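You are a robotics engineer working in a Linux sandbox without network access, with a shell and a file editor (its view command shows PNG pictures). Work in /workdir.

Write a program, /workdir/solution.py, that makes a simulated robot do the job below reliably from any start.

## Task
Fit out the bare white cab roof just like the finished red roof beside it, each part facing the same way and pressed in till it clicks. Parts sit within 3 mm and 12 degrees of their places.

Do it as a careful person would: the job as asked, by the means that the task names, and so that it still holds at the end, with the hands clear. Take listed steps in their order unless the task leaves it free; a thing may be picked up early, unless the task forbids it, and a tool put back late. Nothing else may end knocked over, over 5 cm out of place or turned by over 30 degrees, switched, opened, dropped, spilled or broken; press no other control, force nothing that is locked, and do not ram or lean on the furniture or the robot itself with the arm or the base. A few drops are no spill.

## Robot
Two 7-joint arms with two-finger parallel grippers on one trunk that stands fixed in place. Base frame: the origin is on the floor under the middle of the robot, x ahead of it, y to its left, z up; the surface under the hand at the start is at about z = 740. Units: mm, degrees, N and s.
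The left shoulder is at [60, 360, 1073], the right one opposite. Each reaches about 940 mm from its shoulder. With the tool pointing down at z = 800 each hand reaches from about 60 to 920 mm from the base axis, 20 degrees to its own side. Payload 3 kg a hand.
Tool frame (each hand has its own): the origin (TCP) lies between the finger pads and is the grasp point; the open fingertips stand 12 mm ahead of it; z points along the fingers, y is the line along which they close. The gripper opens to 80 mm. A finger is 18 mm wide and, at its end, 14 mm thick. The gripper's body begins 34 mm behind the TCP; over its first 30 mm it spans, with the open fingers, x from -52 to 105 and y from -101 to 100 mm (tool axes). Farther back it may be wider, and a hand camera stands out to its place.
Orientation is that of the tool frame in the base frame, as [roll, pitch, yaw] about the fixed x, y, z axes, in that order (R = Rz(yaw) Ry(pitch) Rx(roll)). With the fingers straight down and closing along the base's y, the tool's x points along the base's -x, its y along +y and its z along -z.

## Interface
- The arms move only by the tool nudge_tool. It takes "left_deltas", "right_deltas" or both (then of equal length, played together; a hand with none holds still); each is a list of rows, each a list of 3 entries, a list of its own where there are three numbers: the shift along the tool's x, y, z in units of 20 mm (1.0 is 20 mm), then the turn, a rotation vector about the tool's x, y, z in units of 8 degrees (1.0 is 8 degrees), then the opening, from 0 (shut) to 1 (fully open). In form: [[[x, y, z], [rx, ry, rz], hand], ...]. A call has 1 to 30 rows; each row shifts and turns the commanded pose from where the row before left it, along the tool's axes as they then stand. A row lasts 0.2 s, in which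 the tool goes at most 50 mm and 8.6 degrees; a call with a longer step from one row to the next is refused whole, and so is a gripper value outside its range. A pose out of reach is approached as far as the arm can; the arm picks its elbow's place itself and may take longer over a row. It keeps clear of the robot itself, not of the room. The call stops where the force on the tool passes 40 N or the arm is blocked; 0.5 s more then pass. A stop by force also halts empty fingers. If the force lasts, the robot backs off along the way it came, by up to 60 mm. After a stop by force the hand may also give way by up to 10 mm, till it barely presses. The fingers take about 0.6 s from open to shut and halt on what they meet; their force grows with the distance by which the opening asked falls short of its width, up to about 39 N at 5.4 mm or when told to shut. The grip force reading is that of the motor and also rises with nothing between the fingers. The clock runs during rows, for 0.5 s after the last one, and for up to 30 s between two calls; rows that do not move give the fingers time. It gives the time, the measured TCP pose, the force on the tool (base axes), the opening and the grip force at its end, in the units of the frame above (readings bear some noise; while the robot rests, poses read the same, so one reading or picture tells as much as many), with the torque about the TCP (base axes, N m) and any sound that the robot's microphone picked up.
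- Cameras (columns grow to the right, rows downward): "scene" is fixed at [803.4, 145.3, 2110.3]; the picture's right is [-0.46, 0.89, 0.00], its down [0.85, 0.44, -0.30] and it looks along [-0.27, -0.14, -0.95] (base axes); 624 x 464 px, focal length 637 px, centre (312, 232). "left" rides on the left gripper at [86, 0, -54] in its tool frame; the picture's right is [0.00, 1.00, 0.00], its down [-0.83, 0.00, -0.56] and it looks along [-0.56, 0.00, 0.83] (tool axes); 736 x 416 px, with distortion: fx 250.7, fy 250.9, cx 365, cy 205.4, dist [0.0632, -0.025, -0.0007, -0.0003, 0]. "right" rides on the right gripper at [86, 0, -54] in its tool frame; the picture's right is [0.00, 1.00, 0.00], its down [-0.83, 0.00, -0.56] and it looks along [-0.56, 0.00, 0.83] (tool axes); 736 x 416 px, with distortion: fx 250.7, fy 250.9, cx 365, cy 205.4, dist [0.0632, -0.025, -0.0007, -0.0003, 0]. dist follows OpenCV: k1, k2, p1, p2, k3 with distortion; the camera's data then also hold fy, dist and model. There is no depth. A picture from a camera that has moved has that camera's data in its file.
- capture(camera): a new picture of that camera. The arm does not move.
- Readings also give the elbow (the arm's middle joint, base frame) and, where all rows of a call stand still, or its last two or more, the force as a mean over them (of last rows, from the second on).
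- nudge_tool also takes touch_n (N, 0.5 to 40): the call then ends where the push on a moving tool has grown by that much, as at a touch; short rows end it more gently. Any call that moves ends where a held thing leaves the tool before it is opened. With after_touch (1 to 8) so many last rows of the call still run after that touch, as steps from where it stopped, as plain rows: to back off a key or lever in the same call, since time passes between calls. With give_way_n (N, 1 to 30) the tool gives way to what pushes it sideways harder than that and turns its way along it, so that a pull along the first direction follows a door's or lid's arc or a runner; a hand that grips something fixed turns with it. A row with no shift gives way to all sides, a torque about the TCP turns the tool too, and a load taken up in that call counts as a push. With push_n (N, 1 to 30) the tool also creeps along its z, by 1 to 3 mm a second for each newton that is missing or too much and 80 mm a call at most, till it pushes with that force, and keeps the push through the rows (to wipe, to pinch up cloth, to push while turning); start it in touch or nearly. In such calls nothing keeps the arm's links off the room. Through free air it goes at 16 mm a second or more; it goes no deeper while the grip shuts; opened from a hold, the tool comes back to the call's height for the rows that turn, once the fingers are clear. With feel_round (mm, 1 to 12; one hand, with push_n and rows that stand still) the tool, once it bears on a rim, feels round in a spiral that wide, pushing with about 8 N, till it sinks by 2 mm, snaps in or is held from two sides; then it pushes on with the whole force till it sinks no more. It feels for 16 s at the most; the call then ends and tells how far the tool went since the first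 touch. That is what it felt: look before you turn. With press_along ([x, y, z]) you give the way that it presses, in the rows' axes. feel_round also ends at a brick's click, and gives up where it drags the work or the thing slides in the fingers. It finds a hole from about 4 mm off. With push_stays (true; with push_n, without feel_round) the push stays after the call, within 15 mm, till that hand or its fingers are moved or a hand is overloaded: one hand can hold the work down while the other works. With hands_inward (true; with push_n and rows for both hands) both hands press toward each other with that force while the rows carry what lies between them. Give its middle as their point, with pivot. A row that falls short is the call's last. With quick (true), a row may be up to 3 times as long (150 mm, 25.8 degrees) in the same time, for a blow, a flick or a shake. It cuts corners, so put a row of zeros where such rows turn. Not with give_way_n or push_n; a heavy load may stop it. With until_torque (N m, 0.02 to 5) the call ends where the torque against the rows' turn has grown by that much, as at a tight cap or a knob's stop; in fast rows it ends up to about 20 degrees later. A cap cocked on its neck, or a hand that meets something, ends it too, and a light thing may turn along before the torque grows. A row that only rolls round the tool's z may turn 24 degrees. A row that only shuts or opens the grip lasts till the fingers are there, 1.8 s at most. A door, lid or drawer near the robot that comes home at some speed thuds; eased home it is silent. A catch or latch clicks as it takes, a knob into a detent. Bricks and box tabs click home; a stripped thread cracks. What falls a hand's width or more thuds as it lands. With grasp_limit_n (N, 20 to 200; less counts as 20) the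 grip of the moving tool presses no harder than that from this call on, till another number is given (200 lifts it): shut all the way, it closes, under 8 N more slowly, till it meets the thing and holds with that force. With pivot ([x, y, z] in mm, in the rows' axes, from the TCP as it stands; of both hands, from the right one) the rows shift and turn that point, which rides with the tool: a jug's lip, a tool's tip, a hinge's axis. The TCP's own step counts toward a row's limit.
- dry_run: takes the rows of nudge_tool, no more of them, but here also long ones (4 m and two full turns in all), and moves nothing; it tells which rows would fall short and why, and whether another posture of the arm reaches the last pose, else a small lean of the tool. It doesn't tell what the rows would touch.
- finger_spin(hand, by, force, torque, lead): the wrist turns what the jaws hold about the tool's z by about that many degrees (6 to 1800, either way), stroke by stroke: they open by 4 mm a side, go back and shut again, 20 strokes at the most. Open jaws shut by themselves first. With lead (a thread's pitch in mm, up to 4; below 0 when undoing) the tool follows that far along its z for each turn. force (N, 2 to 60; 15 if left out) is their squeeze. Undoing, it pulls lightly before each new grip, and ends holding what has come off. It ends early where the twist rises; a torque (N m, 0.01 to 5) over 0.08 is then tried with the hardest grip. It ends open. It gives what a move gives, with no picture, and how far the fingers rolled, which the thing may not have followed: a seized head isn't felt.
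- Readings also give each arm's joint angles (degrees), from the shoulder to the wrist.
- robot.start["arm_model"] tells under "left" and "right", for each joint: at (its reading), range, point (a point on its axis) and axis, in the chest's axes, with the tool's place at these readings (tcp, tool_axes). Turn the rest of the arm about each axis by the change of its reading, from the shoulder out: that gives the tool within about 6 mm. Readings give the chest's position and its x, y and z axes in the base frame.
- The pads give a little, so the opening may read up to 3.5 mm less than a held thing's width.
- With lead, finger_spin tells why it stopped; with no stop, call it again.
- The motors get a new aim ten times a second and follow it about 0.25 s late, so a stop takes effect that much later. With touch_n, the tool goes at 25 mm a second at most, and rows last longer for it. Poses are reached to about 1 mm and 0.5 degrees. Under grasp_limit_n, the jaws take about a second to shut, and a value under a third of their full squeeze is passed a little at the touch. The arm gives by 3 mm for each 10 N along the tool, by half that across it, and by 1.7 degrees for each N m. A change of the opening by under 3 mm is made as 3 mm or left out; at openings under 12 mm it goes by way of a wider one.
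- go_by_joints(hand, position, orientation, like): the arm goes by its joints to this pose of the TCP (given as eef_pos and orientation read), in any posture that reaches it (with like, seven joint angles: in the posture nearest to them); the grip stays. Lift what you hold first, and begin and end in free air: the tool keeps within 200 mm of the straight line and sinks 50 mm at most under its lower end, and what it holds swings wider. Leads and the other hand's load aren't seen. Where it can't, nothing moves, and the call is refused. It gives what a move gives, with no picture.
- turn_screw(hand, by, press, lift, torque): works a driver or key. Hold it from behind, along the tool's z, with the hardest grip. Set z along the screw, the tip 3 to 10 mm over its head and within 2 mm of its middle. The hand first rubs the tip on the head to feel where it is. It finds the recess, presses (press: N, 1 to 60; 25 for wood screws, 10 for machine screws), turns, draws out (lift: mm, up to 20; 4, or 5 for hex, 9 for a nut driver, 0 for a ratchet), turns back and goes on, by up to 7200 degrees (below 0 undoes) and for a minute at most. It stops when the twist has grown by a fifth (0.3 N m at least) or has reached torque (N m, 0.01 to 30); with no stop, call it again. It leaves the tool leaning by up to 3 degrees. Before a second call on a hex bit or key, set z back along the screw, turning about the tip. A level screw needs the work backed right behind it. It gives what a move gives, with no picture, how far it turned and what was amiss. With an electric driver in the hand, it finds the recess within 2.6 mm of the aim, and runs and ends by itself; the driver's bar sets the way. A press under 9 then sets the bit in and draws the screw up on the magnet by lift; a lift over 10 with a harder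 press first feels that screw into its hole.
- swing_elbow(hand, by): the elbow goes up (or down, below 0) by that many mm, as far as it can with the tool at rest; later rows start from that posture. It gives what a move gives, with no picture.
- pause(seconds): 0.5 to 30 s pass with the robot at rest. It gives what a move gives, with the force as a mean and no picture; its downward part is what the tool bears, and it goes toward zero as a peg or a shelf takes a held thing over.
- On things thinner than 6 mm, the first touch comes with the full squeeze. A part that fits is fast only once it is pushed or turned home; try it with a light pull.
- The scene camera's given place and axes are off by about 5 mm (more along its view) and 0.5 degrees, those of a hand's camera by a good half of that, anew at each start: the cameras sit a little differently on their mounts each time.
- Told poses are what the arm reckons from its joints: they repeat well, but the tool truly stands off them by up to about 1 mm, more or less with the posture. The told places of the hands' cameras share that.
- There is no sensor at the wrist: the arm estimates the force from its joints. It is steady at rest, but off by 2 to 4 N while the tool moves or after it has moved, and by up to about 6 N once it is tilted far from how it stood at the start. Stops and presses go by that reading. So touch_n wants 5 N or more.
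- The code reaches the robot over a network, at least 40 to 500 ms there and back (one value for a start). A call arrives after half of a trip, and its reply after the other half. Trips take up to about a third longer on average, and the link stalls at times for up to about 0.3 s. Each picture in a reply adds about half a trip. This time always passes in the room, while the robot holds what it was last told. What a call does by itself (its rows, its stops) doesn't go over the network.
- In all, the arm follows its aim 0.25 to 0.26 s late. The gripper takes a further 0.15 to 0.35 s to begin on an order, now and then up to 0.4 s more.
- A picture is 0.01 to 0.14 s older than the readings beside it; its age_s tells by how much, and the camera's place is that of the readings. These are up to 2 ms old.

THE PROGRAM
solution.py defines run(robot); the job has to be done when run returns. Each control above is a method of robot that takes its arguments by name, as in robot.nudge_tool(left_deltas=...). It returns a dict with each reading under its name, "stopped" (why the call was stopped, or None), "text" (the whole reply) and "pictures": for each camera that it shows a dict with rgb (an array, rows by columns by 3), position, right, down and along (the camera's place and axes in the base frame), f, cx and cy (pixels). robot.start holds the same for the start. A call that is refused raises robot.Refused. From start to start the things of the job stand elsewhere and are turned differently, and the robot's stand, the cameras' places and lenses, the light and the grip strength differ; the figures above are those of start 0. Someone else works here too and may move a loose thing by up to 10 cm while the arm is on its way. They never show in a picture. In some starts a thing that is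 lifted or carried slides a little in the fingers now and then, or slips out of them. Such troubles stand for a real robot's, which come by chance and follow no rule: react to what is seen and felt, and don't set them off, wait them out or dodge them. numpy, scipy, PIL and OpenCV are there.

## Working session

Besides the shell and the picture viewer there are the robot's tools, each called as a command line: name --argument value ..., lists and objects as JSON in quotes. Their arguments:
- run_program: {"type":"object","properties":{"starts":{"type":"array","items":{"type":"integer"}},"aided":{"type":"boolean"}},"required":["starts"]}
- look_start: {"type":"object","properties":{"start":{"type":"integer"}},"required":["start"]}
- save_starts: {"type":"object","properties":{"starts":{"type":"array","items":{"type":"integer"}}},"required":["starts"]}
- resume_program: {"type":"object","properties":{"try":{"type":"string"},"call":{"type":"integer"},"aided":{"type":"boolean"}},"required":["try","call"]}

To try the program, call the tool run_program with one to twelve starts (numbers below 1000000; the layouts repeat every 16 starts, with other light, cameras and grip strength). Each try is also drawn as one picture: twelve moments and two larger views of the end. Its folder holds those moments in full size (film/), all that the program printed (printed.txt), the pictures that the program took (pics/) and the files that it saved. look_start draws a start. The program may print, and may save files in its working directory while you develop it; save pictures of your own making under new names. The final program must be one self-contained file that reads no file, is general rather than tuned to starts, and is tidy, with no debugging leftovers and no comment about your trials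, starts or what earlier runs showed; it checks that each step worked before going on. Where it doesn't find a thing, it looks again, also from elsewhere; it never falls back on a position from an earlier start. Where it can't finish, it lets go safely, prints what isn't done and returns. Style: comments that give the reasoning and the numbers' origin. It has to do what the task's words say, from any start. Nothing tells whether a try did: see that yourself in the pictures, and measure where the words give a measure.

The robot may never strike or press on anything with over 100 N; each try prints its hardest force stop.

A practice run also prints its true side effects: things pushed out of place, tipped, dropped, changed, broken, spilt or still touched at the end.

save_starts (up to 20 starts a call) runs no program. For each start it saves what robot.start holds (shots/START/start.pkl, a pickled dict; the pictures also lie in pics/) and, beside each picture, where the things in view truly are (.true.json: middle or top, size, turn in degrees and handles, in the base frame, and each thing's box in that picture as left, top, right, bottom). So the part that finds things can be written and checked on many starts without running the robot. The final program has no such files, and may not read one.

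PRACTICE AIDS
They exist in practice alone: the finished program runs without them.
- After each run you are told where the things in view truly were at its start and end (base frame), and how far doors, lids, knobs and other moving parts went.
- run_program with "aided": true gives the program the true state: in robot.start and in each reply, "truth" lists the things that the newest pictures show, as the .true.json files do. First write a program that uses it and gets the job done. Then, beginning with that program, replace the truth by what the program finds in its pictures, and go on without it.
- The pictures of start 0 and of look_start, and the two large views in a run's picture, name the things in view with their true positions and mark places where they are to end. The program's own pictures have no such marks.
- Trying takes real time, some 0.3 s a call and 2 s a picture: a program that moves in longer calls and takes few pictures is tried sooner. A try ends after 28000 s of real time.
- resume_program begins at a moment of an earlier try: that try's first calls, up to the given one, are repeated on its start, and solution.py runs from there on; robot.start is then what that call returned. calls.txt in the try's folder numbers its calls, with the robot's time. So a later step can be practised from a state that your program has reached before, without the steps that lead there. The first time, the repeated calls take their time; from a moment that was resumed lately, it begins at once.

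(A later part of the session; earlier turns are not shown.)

```bash
cd /workdir; cat src/d_finding.py src/e_arms.py
```

```text
# ------------------------------------------------------------ finding things

def find_sockets(views, grid):
    """The roof pose that puts the most dark spots with light surroundings on its sockets."""
    light = mosaic(views, grid, "light")[3] + 0.5
    spots = {}
    for sort, size in SOCKET_SIZES.items():
        around = np.ones((int(max(size) / grid.cell) + 5,) * 2)
        closed = cv2.morphologyEx(light, cv2.MORPH_CLOSE, around)
        spots[sort] = cv2.GaussianBlur(closed * (closed - light), (0, 0), 2.5 / grid.cell)
    white = cv2.blur(light, (int(110 / grid.cell),) * 2)
    fits = []
    for yaw in range(0, 360, 3):
        total = 0
        for place, sort in SOCKETS:
            step = np.float32(shift(apply(turn(Z, yaw), place) / -grid.cell)[:2, [0, 1, 3]])
            total = total + cv2.warpAffine(np.minimum(spots[sort], 0.3) / 0.3, step, grid.shape[::-1])
        score, column, row = peak(total / len(SOCKETS) * white)
        fits.append(Fit(score, shift(grid.point(column, row)) @ turn(Z, yaw)))
    return best(fits)


def socket_pixel(view, roof, socket):
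    """Where a view shows the middle of an open socket near its expected place, or None."""
    place, sort = socket
    size = np.array(SOCKET_SIZES[sort])
    grid = Grid(roof @ shift(place), size / 2 + 9, 0.33)
    rgb, seen = view.sample(grid.points)
    grey = rgb.mean(-1)
    white = np.percentile(grey, 70)
    if white < 110:
        return None
    depth = 1 - grey / white
    labels, count = ndimage.label((depth > 0.25) | (seen == 0))
    for k in range(1, count + 1):
        spot = labels == k
        cut_off = spot.sum() > spot[1:-1, 1:-1].sum() or not seen[spot].all()
        if not cut_off and 0.5 < spot.sum() * grid.cell ** 2 / size.prod() < 1.4:
            weight = ramp(depth, 0.08, 0.38) * ndimage.binary_dilation(spot, iterations=3)
            return view.project(grid.point(*ndimage.center_of_mass(weight)[::-1]))
    return None


def calibrate(hand, views, roof):
    """Fit the camera's mount and the roof's pose to the sockets seen from several sides.

    A mount is off by up to 6 mm and a degree, more than a peg forgives.  Since the
    hand turns between the views, its error and the roof's can be told apart.
    Returns the roof's pose, or None if the fit is poor.
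    """
    for _ in range(2):
        sightings = [(view, socket[0], pixel) for view in views for socket in SOCKETS
                     if (pixel := socket_pixel(view, roof, socket)) is not None]
        if len(sightings) < 15:
            return None

        def unpack(x):
            return (shift(x[:3]) @ CAMERA_MOUNT @ turn(x[3:6]), roof @ shift(x[6:9]) @ turn(Z, x[9]))

        def errors(x):
            mount, pose = unpack(x)
            misses = [view.project(apply(pose, place), mount) - pixel for view, place, pixel in sightings]
            return np.concatenate([*misses, [0.5 * (pose[2, 3] - ROOF_TOP)]])

        result = least_squares(errors, np.zeros(10), loss="soft_l1", f_scale=0.5)
        hand.mount, roof = unpack(result.x)
    return roof if np.median(np.abs(result.fun)) < 0.6 else None


def nearest_views(views, points, count):
    """The views that show most of these points, from near by and from above."""
    middle = np.mean(points, 0)

    def merit(view):
        ray = view.eye - middle
        return view.sees(points) ** 3 * ray[2] / (ray @ ray)

    ranked = sorted(views, key=merit, reverse=True)[:count]
    return [view for view in ranked if merit(view) >= 0.3 * merit(ranked[0])]


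def refine(views, pieces, colour, pose, step, reach, cell):
    """Polish a fit: its place, and its turn about the vertical within two steps."""
    corners = apply(pose, corners_of(pieces))
    centre = (corners.min(0) + corners.max(0)) / 2
    yaws = step * np.arange(-2, 3)
    scores = [fit.score for fit in match(views, pieces, colour, shift(centre),
                                         turned(pose, centre, yaws), reach, cell)]
    k = int(np.argmax(scores))
    poses = turned(pose, centre, [yaws[k] + step * vertex(scores, k)])
    return match(views, pieces, colour, shift(centre), poses, reach, cell)[0]


def find_large(views, area, pieces, colour, top, count):
    """Fits of a roof or of blocks in an area, best first."""
    grid = Grid(shift([*area.centre, top]), area.half, 3.0)
    poses = [shift(top * Z) @ turn(Z, yaw) for yaw in range(0, 360, 5)]
    fits = []
    for rough in scan([mosaic(views, grid, colour)], grid, pieces, colour, poses, count + 1):
        near = nearest_views(views, Grid(rough.pose, 60, 20).points.reshape(-1, 3), 4)
        # From above, front and back look much alike, so both are tried in perspective.
        fit = best([refine(near, pieces, colour, rough.pose @ turn(Z, yaw), 3, 24, 1.5) for yaw in (0, 180)])
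        fits.append(refine(near, pieces, colour, fit.pose, 0.7, 4, 1.0))
    return sorted(fits, key=lambda fit: -fit.score)[:count]


Area = namedtuple("Area", "centre half")


def seated_score(views, kind, seat):
    """How well the views show a part of this kind sitting at this pose."""
    middle = apply(seat, kind.middle)
    near = nearest_views(views, apply(seat, corners_of(kind.pieces)), 4)
    return match(near, kind.pieces[1:], kind.colour, shift(middle), [seat], 2.5, 0.6)[0].score


def read_socket(views, roof, socket):
    """(score, kind, facing) for everything that could sit in a socket, best first."""
    place, sort = socket
    options = [(seated_score(views, kind, roof @ shift(place) @ turn(Z, facing)), kind, facing)
               for kind in KINDS if kind.socket == sort for facing in {0, 180} - set(kind.alike[1:])]
    return sorted(options, key=lambda option: -option[0])


def fit_part(views, kind, colour, place, placings, reach, cell):
    """The best fit of a part near a place, in one of these poses."""
    tries = [shift(place) @ pose for pose in placings]
    fits = match(views, kind.pieces, colour, shift(place + 8 * Z), tries, reach, cell)
    fits.sort(key=lambda fit: -fit.score)
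    return best([refine(views, kind.pieces, colour, fit.pose, 3, 2.5, cell) for fit in fits[:3]])


def seen_roof(view, roof, sockets):
    """The roof's pose as the open sockets in one view put it, or None if they disagree.

    The first socket has to be among them, and counts most.
    """
    pixels = [socket_pixel(view, roof, socket) for socket in sockets]
    found = [(socket[0], pixel) for socket, pixel in zip(sockets, pixels) if pixel is not None]
    if pixels[0] is None or 3 * len(found) < len(sockets):
        return None

    def errors(x):
        pose = roof @ shift(x[:2]) @ turn(Z, x[2])
        misses = [view.project(apply(pose, place)) - pixel for place, pixel in found]
        return np.concatenate([3 * misses[0], *misses, [x[2]]])

    result = least_squares(errors, np.zeros(3), loss="soft_l1")
    return roof @ shift(result.x[:2]) @ turn(Z, result.x[2]) if np.median(np.abs(result.fun)) < 2 else None


# ---------------------------------------------------------------------- arms

class Trouble(Exception):
    """A step did not work; the job goes on from a fresh look."""


class Hand:
    def __init__(self, name, start):
        self.name, self.side = name, 1 if name == "left" else -1
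        self.shoulder = np.array([60, 360 * self.side, 1073])
        self.mount = CAMERA_MOUNT
        self.opening = min(start[name + "_gripper_width"], 80)
        self.holds = None  # (kind, its pose in the tool frame)
        self.home = shift([450, 470 * self.side, 1000]) @ downward()

    def wrist(self, pose):
        """A pose's lean from the vertical as a rotation vector, and its yaw.

        The last joint turns 164 degrees either way.  The yaw is counted from the middle
        of that range, 45 degrees off the arm's own direction, and that middle comes last.
        """
        lean = swing(-Z, pose[:3, 2])
        middle = heading(pose[:3, 3] - self.shoulder) - 45 * self.side
        yaw = heading(-(inv(lean) @ pose)[:3, 0]) - middle
        return Rotation.from_matrix(lean[:3, :3]).as_rotvec(degrees=True), (yaw + 180) % 360 - 180, middle

    def reaches(self, pose):
        """Whether a near upright pose is in reach and well away from the other hand's home.

        The wrist gets 790 from the shoulder; some of that and of the last joint is spared.
        """
        wrist = apply(pose, -200 * Z)
        return (190 < apart(wrist, self.shoulder) < 778 and wrist[1] * self.side > -240
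                and abs(self.wrist(pose)[1]) < 154)

    def drawn_in(self, pose, reach=765):
        """A pose, moved toward the shoulder as far as the arm's length demands."""
        outward = (apply(pose, -200 * Z) - self.shoulder) * (1, 1, 0)
        return shift(-unit(outward) * max(norm(outward) - reach, 0)) @ pose

    def above(self, pose):
        """A pose, drawn back along the fingers to a height where the hand can cross the table.

        There it and its load clear the aerial on a roof, 118 over the table, by 25 mm.
        """
        hanging = apply(self.holds[1], self.holds[0].surface)[:, 2].max() if self.holds else 0
        missing = TABLE + 143 + max(hanging, 12) - pose[2, 3]
        return self.drawn_in(pose @ shift(missing / pose[2, 2] * Z), 778) if missing > 0 else pose

    def path(self, start, goal, count):
        """Poses along the straight line, turning the way round that the wrist allows."""
        (lean0, yaw0, middle0), (lean1, yaw1, middle1) = self.wrist(start), self.wrist(goal)
        return [shift(start[:3, 3] + share * (goal - start)[:3, 3]) @ turn(lean0 + share * (lean1 - lean0))
                @ downward(yaw0 + middle0 + share * (yaw1 + middle1 - yaw0 - middle0))
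                for share in np.arange(1, count + 1) / count]


def rows_through(start, poses, opening):
    """The rows of nudge_tool that lead through the poses (20 mm and 8 degrees a unit)."""
    rows = []
    for pose in poses:
        step, start = inv(start) @ pose, pose
        spin = Rotation.from_matrix(step[:3, :3]).as_rotvec(degrees=True)
        rows.append([(step[:3, 3] / 20).tolist(), (spin / 8).tolist(), float(opening / 80)])
    return rows


class Arms:
    """Moves, grips and pictures, each checked."""

    def __init__(self, robot):
        self.robot, self.reply, self.clicked = robot, robot.start, False
        self.hands = self.left, self.right = Hand("left", robot.start), Hand("right", robot.start)

    def other(self, hand):
        return self.right if hand is self.left else self.left

    def pose(self, hand):
        return read_pose(self.reply, hand.name)

    def width(self, hand):
        return self.reply[hand.name + "_gripper_width"]

    def play(self, paths, **options):
        """Run the hands along their paths; returns why the robot stopped early, if it did."""
        rows = {hand.name + "_deltas": rows_through(self.pose(hand), path, hand.opening)
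                for hand, path in paths.items()}
        for first in range(0, max(map(len, rows.values())), 30):
            self.reply = self.robot.nudge_tool(**{name: each[first:first + 30] for name, each in rows.items()},
                                               **options)
            self.clicked |= bool(re.search("heard:.*snap", self.reply["text"]))
            if self.reply["stopped"]:
                break
        self.check_loads()
        return self.reply["stopped"]

    def steps(self, goals, pace):
        """Paths of equal length in rows of at most pace mm and 8.2 degrees (8.6 are allowed)."""
        count = int(max(norm((goal - self.pose(hand))[:3, 3]) for hand, goal in goals.items()) / pace) + 1
        while True:
            paths = {hand: hand.path(self.pose(hand), goal, count) for hand, goal in goals.items()}
            largest = max(8 * norm(row[1]) for hand, path in paths.items()
                          for row in rows_through(self.pose(hand), path, 0))
            if largest <= 8.2:
                return paths
            count = int(count * largest / 8.2) + 1

    def move(self, goals):
        """Move through free air and come to rest; at half the pace with a part, lest it be flung."""
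        paths = self.steps(goals, 22 if any(hand.holds for hand in goals) else 45)
        stopped = self.play({hand: path + path[-1:] for hand, path in paths.items()})
        # Fingers that only brushed a thing may be told that it has left them.
        if stopped and "left the tool" not in stopped:
            raise Trouble(f"a move was stopped: {stopped}")

    def go(self, hand, goal, tolerance=8.0):
        """Move one hand till it is within so many mm, and half as many degrees, of its goal.

        Rows count along the tool's own axes, so a long move ends a few mm off.
        """
        def miss():
            error = inv(self.pose(hand)) @ goal
            return max(norm(error[:3, 3]), 2 * np.degrees(Rotation.from_matrix(error[:3, :3]).magnitude()))

        for _ in range(3):
            if miss() > tolerance:
                self.move({hand: goal})
        if miss() > tolerance + 2:
            raise Trouble(f"the {hand.name} hand fell short of its goal")

    def withdraw(self, hand):
        self.go(hand, hand.above(self.pose(hand)))

    def travel(self, hand, goal, tolerance=8.0):
        """Back out along the fingers, cross over, and advance along them to the goal."""
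        self.withdraw(hand)
        self.go(hand, hand.above(goal))
        self.go(hand, goal, tolerance)

    def go_home(self, hand):
        """Get out of the other hand's way, and raise an elbow that has drifted aside."""
        self.travel(hand, hand.home)
        if abs(self.reply[hand.name + "_joint angles"][2]) > 30:
            self.reply = self.robot.go_by_joints(hand=hand.name, position=hand.home[:3, 3].tolist(),
                                                 orientation=[180, 0, 180], like=[0, -20, 0, 150, 0, 50, 0])

    def creep(self, hand, goal, force=7):
        """Move slowly till a touch; returns how far short of the goal that left the hand."""
        stopped = self.play(self.steps({hand: goal}, 4), touch_n=force)
        return norm((self.pose(hand) - goal)[:3, 3]) if stopped else 0.0

    def set_jaws(self, hand, opening):
        hand.opening = opening
        self.play({hand: [self.pose(hand)] * 2})

    def grips(self, hand, width, slack=0.0):
        """Whether the shut jaws hold something that wide.  The pads give about 1 mm."""
        return max(0.6, width - 2.5 - slack) < self.width(hand) < width + 1.5

    def release(self, hand, opening):
        hand.holds = None
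        self.set_jaws(hand, opening)
        self.withdraw(hand)

    def check_loads(self):
        """Shut jaws that held a part read under 0.6 once it has slipped out."""
        for hand in self.hands:
            told = f"({hand.name} hand): the held thing left" in (self.reply["stopped"] or "")
            if hand.holds and (told or self.width(hand) < 0.6):
                name, hand.holds = hand.holds[0].name, None
                raise Trouble(f"the {name} slipped out of the {hand.name} hand")

    def look(self, hand):
        """A picture, with what the hand holds masked."""
        picture = self.robot.capture(camera=hand.name)["pictures"][hand.name]
        view = View(picture, hand, self.pose(hand), self.width(hand))
        for piece in moved(hand.holds[0].pieces, view.tool @ hand.holds[1]) if hand.holds else []:
            view.hide(piece.corners, 5)
        return view

    def look_from(self, hand, pose):
        self.travel(hand, hand.drawn_in(pose))
        return self.look(hand)


def camera_at(position, yaw=0.0, tilt=0.0):
    """The tool pose that puts the camera at a position."""
    return shift(position) @ downward(yaw, tilt) @ shift(-CAMERA_MOUNT[:3, 3])
```

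```bash
cd /workdir; cat src/f_scene.py src/g_plans.py
```

```text
# --------------------------------------------------------------------- scene

class Part:
    """A loose part: its kind, its pose, the height it rests on and how well it was seen."""

    def __init__(self, kind, pose, level, score):
        self.kind, self.pose, self.level, self.score = kind, pose, level, score

    @property
    def middle(self):
        return apply(self.pose, self.kind.middle)

    @property
    def upright(self):
        return angle(self.pose[:3, 2], Z) < 45


def within(pose, half, points):
    """Which points lie, seen from above, in a rectangle about a pose."""
    return (np.abs(apply(inv(pose), points)[..., :2]) < half).all(-1)


ROOF_HALF, BLOCK_HALF = np.array([88, 84]), np.array([43.5, 66])


class Scene:
    """What is known of the table."""

    def __init__(self):
        self.views, self.first_views = [], []  # the latest survey and the first
        self.white = self.red = None
        self.blocks, self.loose = [], []
        self.pattern = {}  # socket: (kind, facing), as on the red roof
        self.fitted = set()
        self.clutter = np.zeros((0, 3))
        self.troubles = Counter()  # by kind; where there was any, a part may have fallen
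        self.misses = []  # (kind, place) of each close look or grasp that came to nothing
        self.bad_grasps = []

    def seat(self, roof, socket):
        return roof @ shift(socket[0]) @ turn(Z, self.pattern[socket][1])

    def open_sockets(self, kind=None):
        return [socket for socket, (wanted, _) in self.pattern.items()
                if socket not in self.fitted and kind in (None, wanted)]

    def seated(self):
        """(kind, pose) of the parts on both roofs."""
        return [(self.pattern[socket][0], self.seat(roof, socket))
                for roof, sockets in ((self.red, self.pattern), (self.white, self.fitted)) for socket in sockets]

    def misses_of(self, part):
        return sum(kind is part.kind and apart(place, part.middle) < 15 for kind, place in self.misses)

    def colour_of(self, kind, level, place):
        """What sets a part off from the top that it rests on."""
        if level == ROOF_TOP and kind.colour == "light" and within(self.white, ROOF_HALF, [*place[:2], 0]):
            return None
        return kind.colour or ("lit" if level == TABLE else None)

    def level_at(self, point):
        """The height of the level top under a point; None over a roof's sloping front."""
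        for roof in (self.white, self.red):
            if within(roof, ROOF_HALF, point):
                return ROOF_TOP if apply(inv(roof), point)[1] > -47 else None
        return BLOCK_TOP if any(within(block, BLOCK_HALF, point) for block in self.blocks) else TABLE

    def obstacles(self, near, level=TABLE, without=None):
        """Points on all that stands higher than level within a hand's span of a place."""
        things = [(ROOF_SURFACE, roof) for roof in (self.white, self.red)]
        things += [(BLOCK_SURFACE, block) for block in self.blocks]
        things += [(part.kind.surface[::3], part.pose) for part in self.loose if part is not without]
        things += [(kind.surface[::3], pose) for kind, pose in self.seated()]
        points = np.vstack([self.clutter, *[apply(pose, surface) for surface, pose in things]])
        reach = norm(points[:, :2] - near[:2], axis=1)
        # Only the fingers come lower than 30 mm over the level, and they stay within 80.
        return points[(points[:, 2] > level + 1.5) & (reach < np.where(points[:, 2] > level + 30, 170, 90))]

    def free_spots(self, part):
        """Places on the blocks' middle lines that show plain wood all round a part's middle."""
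        for block, along in product(self.blocks, (-42, 42, 0)):
            patch = Grid(block @ shift(along * Y), 12, 2)
            rgb, seen = nearest_views(self.views, patch.points.reshape(-1, 3), 1)[0].sample(patch.points)
            others = [other.middle for other in self.loose if other is not part]
            if (colour_share(rgb, "tan") * seen).mean() > 0.9 and all(
                    apart(other, patch.pose[:3, 3]) > 36 for other in others):
                yield patch.pose[:3, 3]

    def unhidden(self, views, level):
        """The views without what roofs, their parts and blocks hide of things that rest on a level."""
        solids = [apply(roof, ROOF_SURFACE[::11]) for roof in (self.white, self.red)]
        solids += [apply(block, BLOCK_SURFACE[::7]) for block in self.blocks]
        solids += [piece.corners for kind, pose in self.seated() for piece in moved(kind.pieces[1:], pose)]
        return [view.behind(solids, level + 9) for view in views]

    def find_parts(self, area, kinds, fallen):
        """Loose parts of these kinds on the blocks and on the table within an area.

        Fallen parts may also lie on a roof, and in so many ways that other things would
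        pass for them.  So these count only as far as they are new since the first survey.
        """
        tops = [(TABLE, area)] + [(BLOCK_TOP, Area(block[:2, 3], 75)) for block in self.blocks]
        tops += [(ROOF_TOP, Area(roof[:2, 3], 110)) for roof in (self.white, self.red) if fallen]
        found = []
        for level, patch in tops:
            surveys = [self.unhidden(views, level) for views in [self.views, self.first_views][:1 + fallen]]
            mosaics = {}
            for kind in kinds:
                placings = kind.placings(level == BLOCK_TOP, fallen)
                if not placings:
                    continue
                colour = self.colour_of(kind, level, patch.centre)
                # The mosaic is sharp in one plane: that of a flat top, else 9 mm up.
                height = 22 if kind.socket == "large" else 9
                grid = Grid(shift([*patch.centre, level + height]), patch.half, 1.0)
                if (height, colour) not in mosaics:
                    mosaics[height, colour] = [mosaic(views, grid, colour) for views in surveys]
                poses = [shift(level * Z) @ pose for pose in placings]
                rough = scan(mosaics[height, colour], grid, kind.pieces, colour, poses, 40)
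                places = [np.array([*place[:2], level]) for fit in rough if fit.score > -0.12
                          if self.level_at(place := apply(fit.pose, kind.middle)) == level]
                for place in places[:(len(self.open_sockets(kind)) + 1) * (1 if kind.colour else 3)]:
                    patch_points = Grid(shift(place + 7 * Z), 12, 6).points.reshape(-1, 3)
                    near, *earlier = [nearest_views(views, patch_points, 3) for views in surveys]
                    score, pose = fit_part(near, kind, colour, place, placings, 16, 0.8)
                    for views in earlier:
                        score -= max(match(views, kind.pieces, colour, shift(place + 8 * Z), [pose], 2, 0.8)[0].score, 0)
                    found.append(Part(kind, pose, level, score))
        return found

    def list_parts(self, area):
        """Take the likeliest candidates for the parts that are still to be fitted.

        Those count more that were listed before, and those less that came to nothing.
        """
        kinds = [kind for kind in KINDS if self.open_sockets(kind)]
        found = self.find_parts(area, kinds, False)
        if strays := [kind for kind in kinds if self.troubles[kind]]:
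            found += self.find_parts(area, strays, True)
        for part in found:
            known = any(other.kind is part.kind and apart(other.middle, part.middle) < 8 for other in self.loose)
            misses = self.misses_of(part)
            part.score += -0.12 * misses if misses else 0.15 * (known and part.score > 0.18)
        self.loose = []
        for part in sorted(found, key=lambda part: -part.score):
            wanted = len(self.open_sockets(part.kind)) - sum(other.kind is part.kind for other in self.loose)
            if wanted and part.score > 0 and all(apart(part.middle, other.middle) > 14 for other in self.loose):
                self.loose.append(part)

    def find_clutter(self, area):
        """Points on whatever else shows against the dark table.

        Heights are not measured: small things count as stray screws, others as 35 mm tall.
        """
        grid = Grid(shift([*area.centre, TABLE + 3]), area.half, 1.5)
        points = grid.points
        lit, seen = np.ones(grid.shape), np.zeros(grid.shape, bool)
        for view in self.views:
            rgb, sees = view.sample(points)
            lit = np.where(sees, np.minimum(lit, 1 - colour_share(rgb, "dark")), lit)
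            seen |= sees > 0
        other = (lit > 0.5) & seen
        for pose, half in [(self.white, ROOF_HALF), (self.red, ROOF_HALF), *[(b, BLOCK_HALF) for b in self.blocks]]:
            other &= ~within(pose, half + 8, points)
        for part in self.loose:
            cover = np.zeros(grid.shape, np.uint8)
            outline = cv2.convexHull(grid.cells(apply(part.pose, part.kind.surface)).astype(np.int32))
            other &= cv2.dilate(cv2.fillConvexPoly(cover, outline, 1), np.ones((5, 5))) == 0
        labels, count = ndimage.label(other)
        areas = np.bincount(labels.ravel())[labels] * grid.cell ** 2
        # Specks of paint are smaller than 14 square mm.  What lies nearer the robot than
        # the roofs by over 100 mm and is large is the floor beyond the table's edge.
        floor = (areas > 150) & (points[..., 0] < min(self.white[0, 3], self.red[0, 3]) - 100)
        points[..., 2] = TABLE + np.where(areas > 150, 35, 6)
        return points[other & (areas > 14) & ~floor]


# --------------------------------------------------------------------- plans

AMPLE = 4.0  # air round the fingers beyond which more gains nothing; fits are good to 1.5
SOLE = 1.3  # the fingertips stay this far over the top that a part rests on

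Grasp = namedtuple("Grasp", "tool held opening width room")  # held: the part in the tool frame
Fitting = namedtuple("Fitting", "picker grasp fitter hold socket spin room")
Moving = namedtuple("Moving", "picker grasp pose level room")


def clearance(tool, opening, points):
    """The air between the points and a hand that advances to this pose; negative if they meet."""
    local = apply(inv(tool), points)
    x, y, z = local.T
    # Over 15 mm it is not counted, which spares most of the points.
    x, y, z = local[(z < -18) | (z < 27) & (abs(x) < 26) & (abs(y) < opening / 2 + 40)].T[..., None]
    least, most, half, front = hand_boxes(opening).T
    return np.max([least - x, x - most, abs(y) - half, z - front], 0).min(initial=15)


def lowest(tool, opening):
    """The height of a hand's lowest corner."""
    least, most, half, front = hand_boxes(opening).T
    x, y, z, height = tool[2]
    return height + (np.minimum(x * least, x * most) - abs(y) * half + z * front).min()


def opened(tool, held, width, level, points):
    """The grasp with the widest jaws that have ample room, else with the narrowest safe ones."""
    for spare in (12, 9, 6):
        # Openings under 12 are reached by way of a wider one.
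        opening = max(width + spare, 13)
        room = clearance(tool, opening, points)
        if room >= AMPLE:
            break
    return Grasp(tool, held, opening, width, min(room, AMPLE if lowest(tool, opening) > level else -50))


def head_grasps(part, points):
    """Each (hold, grasp) from above on an upright part."""
    return [(hold, opened(part.pose @ turn(Z, spin) @ inv(hold), hold, part.kind.width(hold), part.level, points))
            for hold, spin in product(part.kind.holds, part.kind.alike)]


def peg_grasp(part, points):
    """From above on the last 6 mm of a lying part's peg, the camera turned away from its head."""
    outward, peg = unit(-part.pose[:3, 2] * (1, 1, 0)), -PEG_LENGTH / 2 * Z
    body = apply(part.pose, corners_of(part.kind.pieces[1:]))
    # A finger is 18 wide and stays 2 mm off the foot.
    tcp = part.pose[:3, 3] + outward * (((body - part.pose[:3, 3]) @ outward).max() + 11)
    tcp[2] = max(part.level + 12 + SOLE, apply(part.pose, peg)[2])
    tool = shift(tcp) @ downward(heading(-outward))
    held = inv(tool) @ part.pose
    # The jaws square a peg that lies rolled a little.
    side = max([*held[:3, :2].T, *-held[:3, :2].T], key=lambda normal: normal[1])
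    held = shift(apply(held, peg)) @ swing(side, Y) @ shift(-apply(held, peg)) @ held
    return opened(tool, held, np.ptp(apply(held, part.kind.pieces[0].corners)[:, 1]), part.level, points)


def pinches(part, points):
    """Grasps anywhere on a part, to lift it out of a place too tight for the others.

    Their room is marked down for all that makes a pinch less sure.
    """
    surface = apply(part.pose, part.kind.surface)
    for tilt, lift in product((0, -15, 15), (0, 3)):
        height = part.level + SOLE + lift - lowest(downward(0, tilt), 20)
        for along, yaw in product((0, -4, 4, -8, 8, -12, 12), range(0, 360, 10)):
            tool = shift([*part.middle[:2], height]) @ turn(Z, yaw) @ shift(along * X) @ downward(0, tilt)
            local = apply(inv(tool), surface)
            between = local[(abs(local[:, 0]) < 9) & (abs(local[:, 2] - 3) < 9)]
            if len(between) < 100 or local[:, 2].min() < -32:
                continue
            ends = between[:, 1].min(), between[:, 1].max()
            width = np.ptp(ends)
            # Contacts within 2 mm of a pad's rim may slip off it.
            inner = between[(abs(between[:, 0]) < 7) & (abs(between[:, 2] - 3) < 7)]
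            contacts = [inner[abs(inner[:, 1] - end) < 0.5][:, [0, 2]] for end in ends]
            if width < 55 and all(map(len, contacts)):
                # Rubber pads hold contacts that are up to 30 degrees askew.
                askew = norm(contacts[0][:, None] - contacts[1], axis=-1).min() / width
                aside = max(abs(each[:, 0]).min() for each in contacts)
                if askew < 0.55:
                    tool = tool @ shift(np.mean(ends) * Y)
                    grasp = opened(tool, inv(tool) @ part.pose, width, part.level, points)
                    doubt = 2 * askew + 0.02 * (abs(tilt) + abs(along) + aside ** 2) + 0.1 * lift + 0.01 * width
                    yield grasp._replace(room=grasp.room - doubt)


class Planner:
    """Chooses hands and grasps that reach and that touch nothing else."""

    def __init__(self, scene, hands):
        self.scene, self.hands = scene, hands
        self.favourite = None  # the hand that is already there

    def meeting(self, giver):
        """Where a hand offers a part to the other.

        The hands meet at a right angle, the giver leaning 65 degrees and the taker 25:
        by the arm model that leaves every joint 15 degrees to spare.
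        """
        place = [np.clip(self.scene.white[0, 3], 500, 620), 0, 950]
        return shift(place) @ turn(X, -65 * giver.side) @ downward(-90 * giver.side)

    def room(self, grasp):
        """A grasp's room, less 3 mm for each like it that has failed."""
        return grasp.room - 3 * sum(norm((tool - grasp.tool)[:3, 3]) < 8 and angle(tool[:3, 0], grasp.tool[:3, 0]) < 25
                                    for tool in self.scene.bad_grasps)

    def worth(self, plan):
        """A plan's room; for under 0.7 mm more it is not worth changing hands."""
        return plan.room + 0.7 * (plan.picker is self.favourite)

    def insertions(self, part):
        """Each way to press this part into the white roof, as a Fitting still without its pick."""
        kind, options = part.kind, []
        for socket in self.scene.open_sockets(kind):
            seat = self.scene.seat(self.scene.white, socket)
            points = self.scene.obstacles(seat[:3, 3], ROOF_TOP, part)
            for hold, spin in product(kind.holds, kind.alike):
                tool = seat @ turn(Z, spin) @ inv(hold)
                # Sockets are known 2 mm better than loose parts.
                room = opened(tool, hold, kind.width(hold), ROOF_TOP, points).room + 2
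                options += [Fitting(None, None, hand, hold, socket, spin, room)
                            for hand in self.hands if hand.reaches(tool)]
        return options

    def fitting(self, part, insertions, without):
        """The roomiest way to take a part straight to its socket, or None."""
        points = self.scene.obstacles(part.middle, part.level, without)
        picks = head_grasps(part, points) if part.upright else product(part.kind.holds, [peg_grasp(part, points)])
        plans = []
        for (hold, grasp), (picker, other) in product(picks, (self.hands, self.hands[::-1])):
            fitter = picker if part.upright else other
            if picker.reaches(grasp.tool) and (
                    part.upright or fitter.reaches(self.meeting(picker) @ grasp.held @ inv(hold))):
                plans += [plan._replace(picker=picker, grasp=grasp, room=min(plan.room, self.room(grasp)))
                          for plan in insertions if plan.hold is hold and plan.fitter is fitter]

        def merit(plan):
            # Among equals, the arms that stretch, turn and lean least.
            tool = self.scene.seat(self.scene.white, plan.socket) @ turn(Z, plan.spin) @ inv(plan.hold)
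            strain = [apart(hand.shoulder, pose[:3, 3]) + abs(hand.wrist(pose)[1])
                      for hand, pose in ((plan.picker, plan.grasp.tool), (plan.fitter, tool))]
            return self.worth(plan) - sum(strain) / 1000 - angle(tool[:3, 2], -Z) / 10

        return max(plans, key=merit, default=None)

    def stagings(self, part, hand, grasp):
        """Each way for a hand to put a part down, turned anyhow, on a free spot of a block."""
        for spot, yaw in product(self.scene.free_spots(part), range(0, 360, 20)):
            carry = shift(spot) @ turn(Z, yaw) @ shift([*-part.middle[:2], -part.level])
            tool = carry @ grasp.tool
            if hand.reaches(tool):
                room = clearance(tool, grasp.opening, self.scene.obstacles(spot, spot[2], part))
                yield Moving(hand, grasp, carry @ part.pose, spot[2], min(room, AMPLE))

    def moving(self, part, insertions):
        """The roomiest way to move a part to where it can be fitted from, or None."""
        points = self.scene.obstacles(part.middle, part.level, part)
        grasps = [*pinches(part, points), *[grasp for _, grasp in head_grasps(part, points) if part.upright]]
        grasps.sort(key=self.room, reverse=True)
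        plans = []
        for hand in self.hands:
            for grasp in [grasp for grasp in grasps if hand.reaches(grasp.tool)][:1]:
                for plan in self.stagings(part, hand, grasp):
                    then = self.fitting(Part(part.kind, plan.pose, plan.level, 1), insertions, part)
                    if then and min(plan.room, then.room) > AMPLE / 2:
                        whole = plan._replace(room=self.room(grasp))
                        plans.append((self.worth(whole) + plan.room + then.room, whole))
        return max(plans, key=lambda item: item[0], default=(0, None))[1]

    def trapped(self, part):
        """Whether the parts to come on the white roof would keep the palm from reaching it."""
        if apart(part.middle, self.scene.white[:3, 3]) > 230 or part.level > TABLE:
            return False
        full = copy.copy(self.scene)
        full.fitted, full.loose = [socket for socket, (kind, _) in full.pattern.items() if kind.name != "aerial"], []
        return not any(grasp.room > AMPLE / 2 and any(hand.reaches(grasp.tool) for hand in self.hands)
                       for grasp in pinches(part, full.obstacles(part.middle)))

    def plan(self, part):
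        """Fit a part at once where there is room for that, else move it first if that is easier."""
        insertions = self.insertions(part)
        direct = self.fitting(part, insertions, part)
        if direct and direct.room > AMPLE / 2:
            return direct
        plans = filter(None, [direct, self.moving(part, insertions)])
        return max(plans, key=self.worth, default=None)

    def next_part(self):
        """The part to take next, and a plan for it; None if no part can be reached.

        The roof fills up and the aerial is in every hand's way, so parts near the roof
        come first and the aerial last.  A part with little room waits for its neighbours
        to go, unless it has none and waiting would trap it.  What may have fallen is seen
        to at once, but what fails again and again lets the others pass.
        """
        loose = self.scene.loose
        trapped = [part for part in loose if self.trapped(part)]
        focus = trapped[0].middle if trapped else self.scene.white[:3, 3]
        tight = []

        def rank(part):
            troubles = self.scene.troubles[part.kind]
            return (part.level < ROOF_TOP, part.kind.name == "aerial", troubles // 3, not troubles,
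                    apart(part.middle, focus))

        for part in sorted(loose, key=rank):
            plan = self.plan(part)
            alone = sum(apart(part.middle, other.middle) < 40 for other in loose) == 1
            if plan and plan.room > (-1 if alone and part in trapped else 1.5):
                return part, plan
            tight += [(part, plan)] if plan else []
        return max(tight, key=lambda item: item[1].room, default=None)

    def lookouts(self, hand, part):
        """Two poses for close pictures of a part, from different sides and past all that is near."""
        points = self.scene.obstacles(part.middle, part.level + 8, part)
        options = []
        for yaw, height in product(range(0, 360, 30), (80, 100, 135)):
            # With the TCP 35 past the part, the shut fingers stay out of the camera's line.
            tool = shift([*part.middle[:2], part.level + height]) @ downward(yaw) @ shift(-35 * X)
            if hand.reaches(tool) and clearance(tool, 0, points) > 12:
                sight = frame(part.middle, (tool @ hand.mount)[:3, 3] - part.middle, Y)
                free = norm(apply(inv(sight), points)[:, :2], axis=1).min(initial=14)
                options.append((free - height / 20 - abs(hand.wrist(tool)[1]) / 100, tool))
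        ranked = [tool for _, tool in sorted(options, key=lambda option: -option[0])]
        return ranked[:1] + [tool for tool in ranked if angle(tool[:3, 0], ranked[0][:3, 0]) > 80][:1]
```

```bash
cd /workdir; cat src/h_job.py
```

```text
# ----------------------------------------------------------------------- job

class Job:
    def __init__(self, robot):
        self.arms, self.scene = Arms(robot), Scene()
        self.planner = Planner(self.scene, self.arms.hands)
        self.centre = None  # where the white roof stood at first

    # Looking

    def look_both(self, left, right, tilt):
        """A picture from each hand, with the cameras at these places."""
        arms = self.arms
        for hand in arms.hands:
            hand.opening = 0
        arms.move({hand: hand.drawn_in(camera_at(place, 0, tilt)) for hand, place in zip(arms.hands, (left, right))})
        return [arms.look(hand) for hand in arms.hands]

    def sweep(self, centre):
        """Twelve pictures from 240 over the table, close enough to see into the gaps."""
        x, y = centre
        self.scene.views = []
        for ahead, tilt, columns in ((-110, 25, (0, 130, 260)), (30, 8, (260, 130, 0))):
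            for across in columns:
                self.scene.views += self.look_both([x + ahead, y + 90 + across, 980],
                                                   [x + ahead, y - 300 + across, 980], tilt)
        self.arms.move({hand: hand.home for hand in self.arms.hands})

    def get_bearings(self):
        """Find the white roof and calibrate both cameras on its sockets."""
        arms, scene = self.arms, self.scene
        for x in (490, 620, 380):
            views = self.look_both([x, 230, 1090], [x, -230, 1090], 20)
            fit = find_sockets(views, Grid(shift([520, 0, ROOF_TOP]), (300, 500), 2))
            if fit.score > 0.35:  # the roof scores over 0.55
                break
        else:
            raise Trouble("the white roof was not found")
        scene.white, self.centre = fit.pose, fit.pose[:2, 3]
        self.sweep(self.centre)
        scene.first_views = scene.views
        for hand in arms.hands:
            own = [view for view in views + scene.views if view.hand is hand]
            for yaw, tilt, back, up in ((0, 10, 50, 185), (90, 20, 50, 185), (180, 25, 50, 185), (90, 0, 110, 150)):
                yaw *= -hand.side
                place = fit.pose[:3, 3] + apply(turn(Z, yaw), [-back, 0, up])
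                own.append(arms.look_from(hand, camera_at(place, yaw, tilt)))
            arms.go_home(hand)
            roof = calibrate(hand, own, fit.pose)
            if roof is None:
                raise Trouble(f"the {hand.name} camera could not be calibrated")
            scene.white = roof

    def read_pattern(self):
        """Read from the red roof what belongs in each socket."""
        arms, scene = self.arms, self.scene
        hand = min(arms.hands, key=lambda hand: apart(hand.shoulder, scene.red[:3, 3]))
        views = list(scene.views)
        for yaw in (0, -90 * hand.side):
            place = scene.red[:3, 3] + apply(turn(Z, yaw), [-50, 0, 190])
            views.append(arms.look_from(hand, camera_at(place, yaw, 15)))
        arms.go_home(hand)
        scene.red = refine(views[-2:], roof_pieces("red"), "red", scene.red, 0.7, 4, 1.0).pose
        readings = {socket: read_socket(views, scene.red, socket) for socket in SOCKETS}
        NOTE("pattern", [(r[0][1].name, r[0][2], round(r[0][0], 2), round(r[1][0], 2) if r[1:] else 0) for r in readings.values()])
        scene.pattern = {socket: options[0][1:] for socket, options in readings.items()}

    def take_stock(self, again):
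        """Find the roofs, the blocks, the loose parts and all else in the latest sweep."""
        scene = self.scene
        area = Area(scene.white[:2, 3], (300, 520))
        if again:
            scene.white = find_large(scene.views, area, roof_pieces("light"), "light", ROOF_TOP, 1)[0].pose
        scene.red = find_large(scene.views, area, roof_pieces("red"), "red", ROOF_TOP, 1)[0].pose
        blocks = find_large(scene.views, area, BLOCK_PIECES, "tan", BLOCK_TOP, 2)
        scene.blocks = [fit.pose for fit in blocks if fit.score > 0.3]
        if not scene.pattern:
            self.read_pattern()
        area = Area(self.centre, (270, 420))
        scene.list_parts(area)
        scene.clutter = scene.find_clutter(area)
        NOTE("stock", [(p.kind.name, p.middle.round().tolist(), round(p.score, 2), TRUEC(p.kind, p.middle)) for p in scene.loose if scene.troubles[p.kind] or p.score < 0.22])

    def follow_roof(self, hand):
        """Find the white roof again after it has been moved."""
        arms, scene, views = self.arms, self.scene, []
        for ahead, across, tilt in ((-110, -60, 25), (-110, 60, 25), (-10, 0, 10)):
            views.append(arms.look_from(hand, camera_at(scene.white[:3, 3] + (ahead, across, 240), 0, tilt)))
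        fit = find_large(views, Area(scene.white[:2, 3], 240), roof_pieces("light"), "light", ROOF_TOP, 1)[0]
        NOTE("follow roof", round(fit.score, 2), fit.pose[:2, 3], heading(fit.pose[:3, 0]), [t for t in TRUTH if t["name"].startswith("bare")])
        if fit.score < 0.1:
            raise Trouble("the white roof was lost from sight")
        scene.white = fit.pose

    def sight_socket(self, hand, socket, above):
        """Correct the white roof's pose from right over a socket; above is in the roof's frame."""
        arms, scene = self.arms, self.scene
        sockets = sorted(scene.open_sockets(), key=lambda other: other != socket)
        for aside in ((0, 0), (-30, 0), (0, 30)):
            arms.travel(hand, hand.drawn_in(hand.above(scene.white @ above) @ shift(aside), 778), 3)
            roof = seen_roof(arms.look(hand), scene.white, sockets)
            if roof is not None:
                NOTE("roof moved", (inv(scene.white) @ roof)[:2, 3].round(2), round(heading((inv(scene.white) @ roof)[:3, 0]), 2))
                scene.white = roof
                return
            self.follow_roof(hand)
        raise Trouble(f"the socket for the {hand.holds[0].name} is not seen to be free")

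    def inspect(self, hand, part):
        """Measure a part's pose in close pictures, right before that hand takes it."""
        scene, kind, place = self.scene, part.kind, np.array([*part.middle[:2], part.level])
        hand.opening = 0
        views = [self.arms.look_from(hand, pose) for pose in self.planner.lookouts(hand, part)]
        fit = views and fit_part(scene.unhidden(views, part.level), kind, scene.colour_of(kind, part.level, place),
                                 place, kind.placings(part.level == BLOCK_TOP, scene.troubles[kind] > 0), 16, 0.5)
        NOTE("inspect", kind.name, len(views), round(fit.score, 2), part.middle.round(), (apply(fit.pose, kind.middle)-part.middle).round(1), 'down', -fit.pose[2, :3], 'err', TRUEC(kind, apply(fit.pose, kind.middle)))
        # Parts score over 0.3 in such pictures, other things under 0.13.
        if not fit or fit.score < 0.17:
            scene.misses.append((kind, place))
            raise Trouble(f"the {kind.name} is not where it seemed to be")
        part.pose = fit.pose

    # Handling

    def pick(self, part, plan):
        arms, name, hand, grasp = self.arms, part.kind.name, plan.picker, plan.grasp
        hand.opening = grasp.opening
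        arms.travel(hand, grasp.tool @ shift(-45 * Z), 0.8)
        short = arms.creep(hand, grasp.tool)
        if short < 3:
            arms.set_jaws(hand, 0)
        NOTE("pick", part.kind.name, hand.name, "short %.1f width %.1f/%.1f room %.1f" % (short, arms.width(hand), grasp.width, grasp.room))
        # In a mere pinch the part may turn to a narrower side.
        if short >= 3 or not arms.grips(hand, grasp.width, 0.4 * grasp.width * isinstance(plan, Moving)):
            self.scene.bad_grasps.append(grasp.tool)
            self.scene.misses.append((part.kind, part.middle))
            arms.release(hand, grasp.opening)
            raise Trouble(f"the fingers met something above the {name}" if short >= 3
                          else f"the fingers did not close on the {name} as they should")
        hand.holds = part.kind, grasp.held
        self.scene.loose.remove(part)

    def put_down(self, plan):
        """Lower the held part to its planned pose, or till it touches, and let it go."""
        arms, hand, tool = self.arms, plan.picker, plan.pose @ inv(plan.grasp.held)
        arms.travel(hand, shift(20 * Z) @ tool, 2)
        arms.creep(hand, tool, 6)
        arms.release(hand, plan.grasp.opening)

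    def hand_over(self, giver, taker, hold):
        """Pass a part from a grip on its peg to a grip on its head."""
        arms = self.arms
        kind, held = giver.holds
        arms.travel(giver, self.planner.meeting(giver))
        # On a part that lay aslant the fingers, 28 to either side, would meet the giver's.
        hold = shift(max(28 * abs(held[2, 2]) - 2, 0) * Z) @ hold
        goal, width = arms.pose(giver) @ held @ inv(hold), kind.width(hold)
        taker.opening = width + 16
        arms.go(taker, goal @ shift(-130 * Z))
        arms.go(taker, goal @ shift(-50 * Z), 0.8)
        PEEK("far", taker, giver)
        short = arms.creep(taker, goal)
        NOTE("joints", np.round(arms.reply["left_joint angles"]).tolist(), np.round(arms.reply["right_joint angles"]).tolist())
        if short < 3:
            arms.set_jaws(taker, 0)
        NOTE("hand over short %.1f width %.1f/%.1f" % (short, arms.width(taker), width))
        if not arms.grips(taker, width):
            arms.set_jaws(taker, width + 16)
            raise Trouble(f"the {kind.name} could not be handed over")
        giver.holds, taker.holds = None, (kind, hold)
        arms.set_jaws(giver, max(arms.width(giver) + 16, 22))
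        arms.go(taker, goal @ shift(-40 * Z))
        PEEK("after", giver, taker)
        arms.go(giver, arms.pose(giver) @ shift(-100 * Z))
        arms.go_home(giver)

    def press_in(self, hand, socket, spin):
        """Press the held part into its socket till it clicks, and let it go."""
        arms, scene = self.arms, self.scene
        kind, hold = hand.holds
        seated = scene.seat(np.eye(4), socket) @ turn(Z, spin) @ inv(hold)
        push = dict(push_n=30, press_along=(-hold[:3, 2]).tolist())
        arms.clicked = False
        for spiral in (4, 4, 7):
            self.sight_socket(hand, socket, seated)
            goal = scene.white @ seated
            arms.go(hand, shift(45 * Z) @ goal)
            arms.go(hand, shift(18 * Z) @ goal, 0.8)
            PEEK("hover", hand, hand)
            # A peg that enters meets the catch 2 mm short; one on the rim stands 6 to 8 short.
            short = arms.creep(hand, goal, 6)
            touch = arms.pose(hand)
            if short < 4.5:
                arms.play({hand: [arms.pose(hand)] * 4}, **push)
            if short < 15 and not arms.clicked:
                arms.play({hand: [arms.pose(hand)] * 3}, feel_round=spiral, **push)
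            NOTE("press", kind.name, (touch - goal)[:3, 3].round(1), (arms.pose(hand) - goal)[:3, 3].round(1), arms.clicked, (arms.reply["stopped"] or '')[29:60], "w %.1f" % arms.width(hand))
            if arms.clicked:
                scene.fitted.add(socket)
                arms.release(hand, max(kind.width(hold) + 6, 13))
                return
        raise Trouble(f"the {kind.name} did not click in")

    def fit(self, part, plan):
        """Take one part to the roof, by way of a block if need be."""
        for _ in range(5):
            hand = self.planner.favourite = plan.picker
            self.arms.go_home(self.arms.other(hand))
            self.inspect(hand, part)
            plan = self.planner.plan(part)
            self.planner.favourite = None
            if plan is None:
                break
            NOTE("plan", type(plan).__name__, plan.picker.name, "%.1f" % plan.room)
            if plan.picker is not hand:
                continue
            self.pick(part, plan)
            if isinstance(plan, Fitting):
                if plan.fitter is not hand:
                    self.hand_over(hand, plan.fitter, plan.hold)
                self.press_in(plan.fitter, plan.socket, plan.spin)
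                return
            self.put_down(plan)
            part.pose, part.level = plan.pose, plan.level
            self.scene.loose.append(part)
            plan = self.planner.plan(part) or plan
        self.scene.misses.append((part.kind, part.middle))
        raise Trouble(f"no hand can take the {part.kind.name} from where it lies")

    def set_aside(self, hand):
        """Put down a part that could not be fitted: on a block, or else right below the hand."""
        arms = self.arms
        kind, held = hand.holds
        pose, opening = downward() @ held, max(arms.width(hand) + 14, 13)
        part = Part(kind, pose, min(apply(pose, kind.surface)[:, 2].min(), -12 - SOLE), 0)
        plans = self.planner.stagings(part, hand, Grasp(downward(), held, opening, 0, 0))
        if plan := max(plans, key=lambda plan: plan.room, default=None):
            self.put_down(plan)
        else:
            arms.go(hand, shift(arms.pose(hand)[:3, 3]) @ downward())
            arms.creep(hand, shift([*arms.pose(hand)[:2, 3], TABLE - part.level]) @ downward())
            arms.release(hand, opening)

    def recover(self):
        """Get the hands apart, empty and home; the empty one goes first."""
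        arms = self.arms
        for _ in range(4):
            try:
                hands = sorted(arms.hands, key=lambda hand: bool(hand.holds))
                if norm((arms.pose(arms.left) - arms.pose(arms.right))[:3, 3]) < 200:
                    for hand in hands:
                        arms.go(hand, arms.pose(hand) @ shift(-90 * Z), 20)
                for hand in hands:
                    if hand.holds:
                        self.set_aside(hand)
                    arms.go_home(hand)
                return
            except Trouble as trouble:
                print(trouble)
                NOTE("TROUBLE in recover", trouble)

    def fit_all(self):
        """Fit the listed parts till a step fails.  What is amiss may have fallen."""
        while choice := self.planner.next_part():
            try:
                self.fit(*choice)
            except Trouble:
                self.scene.troubles[choice[0].kind] += 1
                raise
        self.scene.troubles.update(kind for kind in KINDS if self.scene.open_sockets(kind))

    def work(self):
        scene, idle = self.scene, 0
        # Each round that fits nothing is followed by a survey from elsewhere.
        offsets = [(0, 0), (0, 0), (60, 65), (0, 0), (-60, -65), (0, 0), (60, -65), (-60, 65)]
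        while idle < len(offsets):
            done = len(scene.fitted)
            try:
                if scene.pattern:
                    self.sweep(self.centre + offsets[idle])
                else:
                    self.get_bearings()
                self.take_stock(bool(scene.pattern))
                self.fit_all()
            except Trouble as trouble:
                print(trouble)
                NOTE("TROUBLE", trouble)
            self.recover()
            if len(scene.fitted) == len(SOCKETS):
                break
            idle = 0 if len(scene.fitted) > done else idle + 1


def run(robot):
    Job(robot).work()
```

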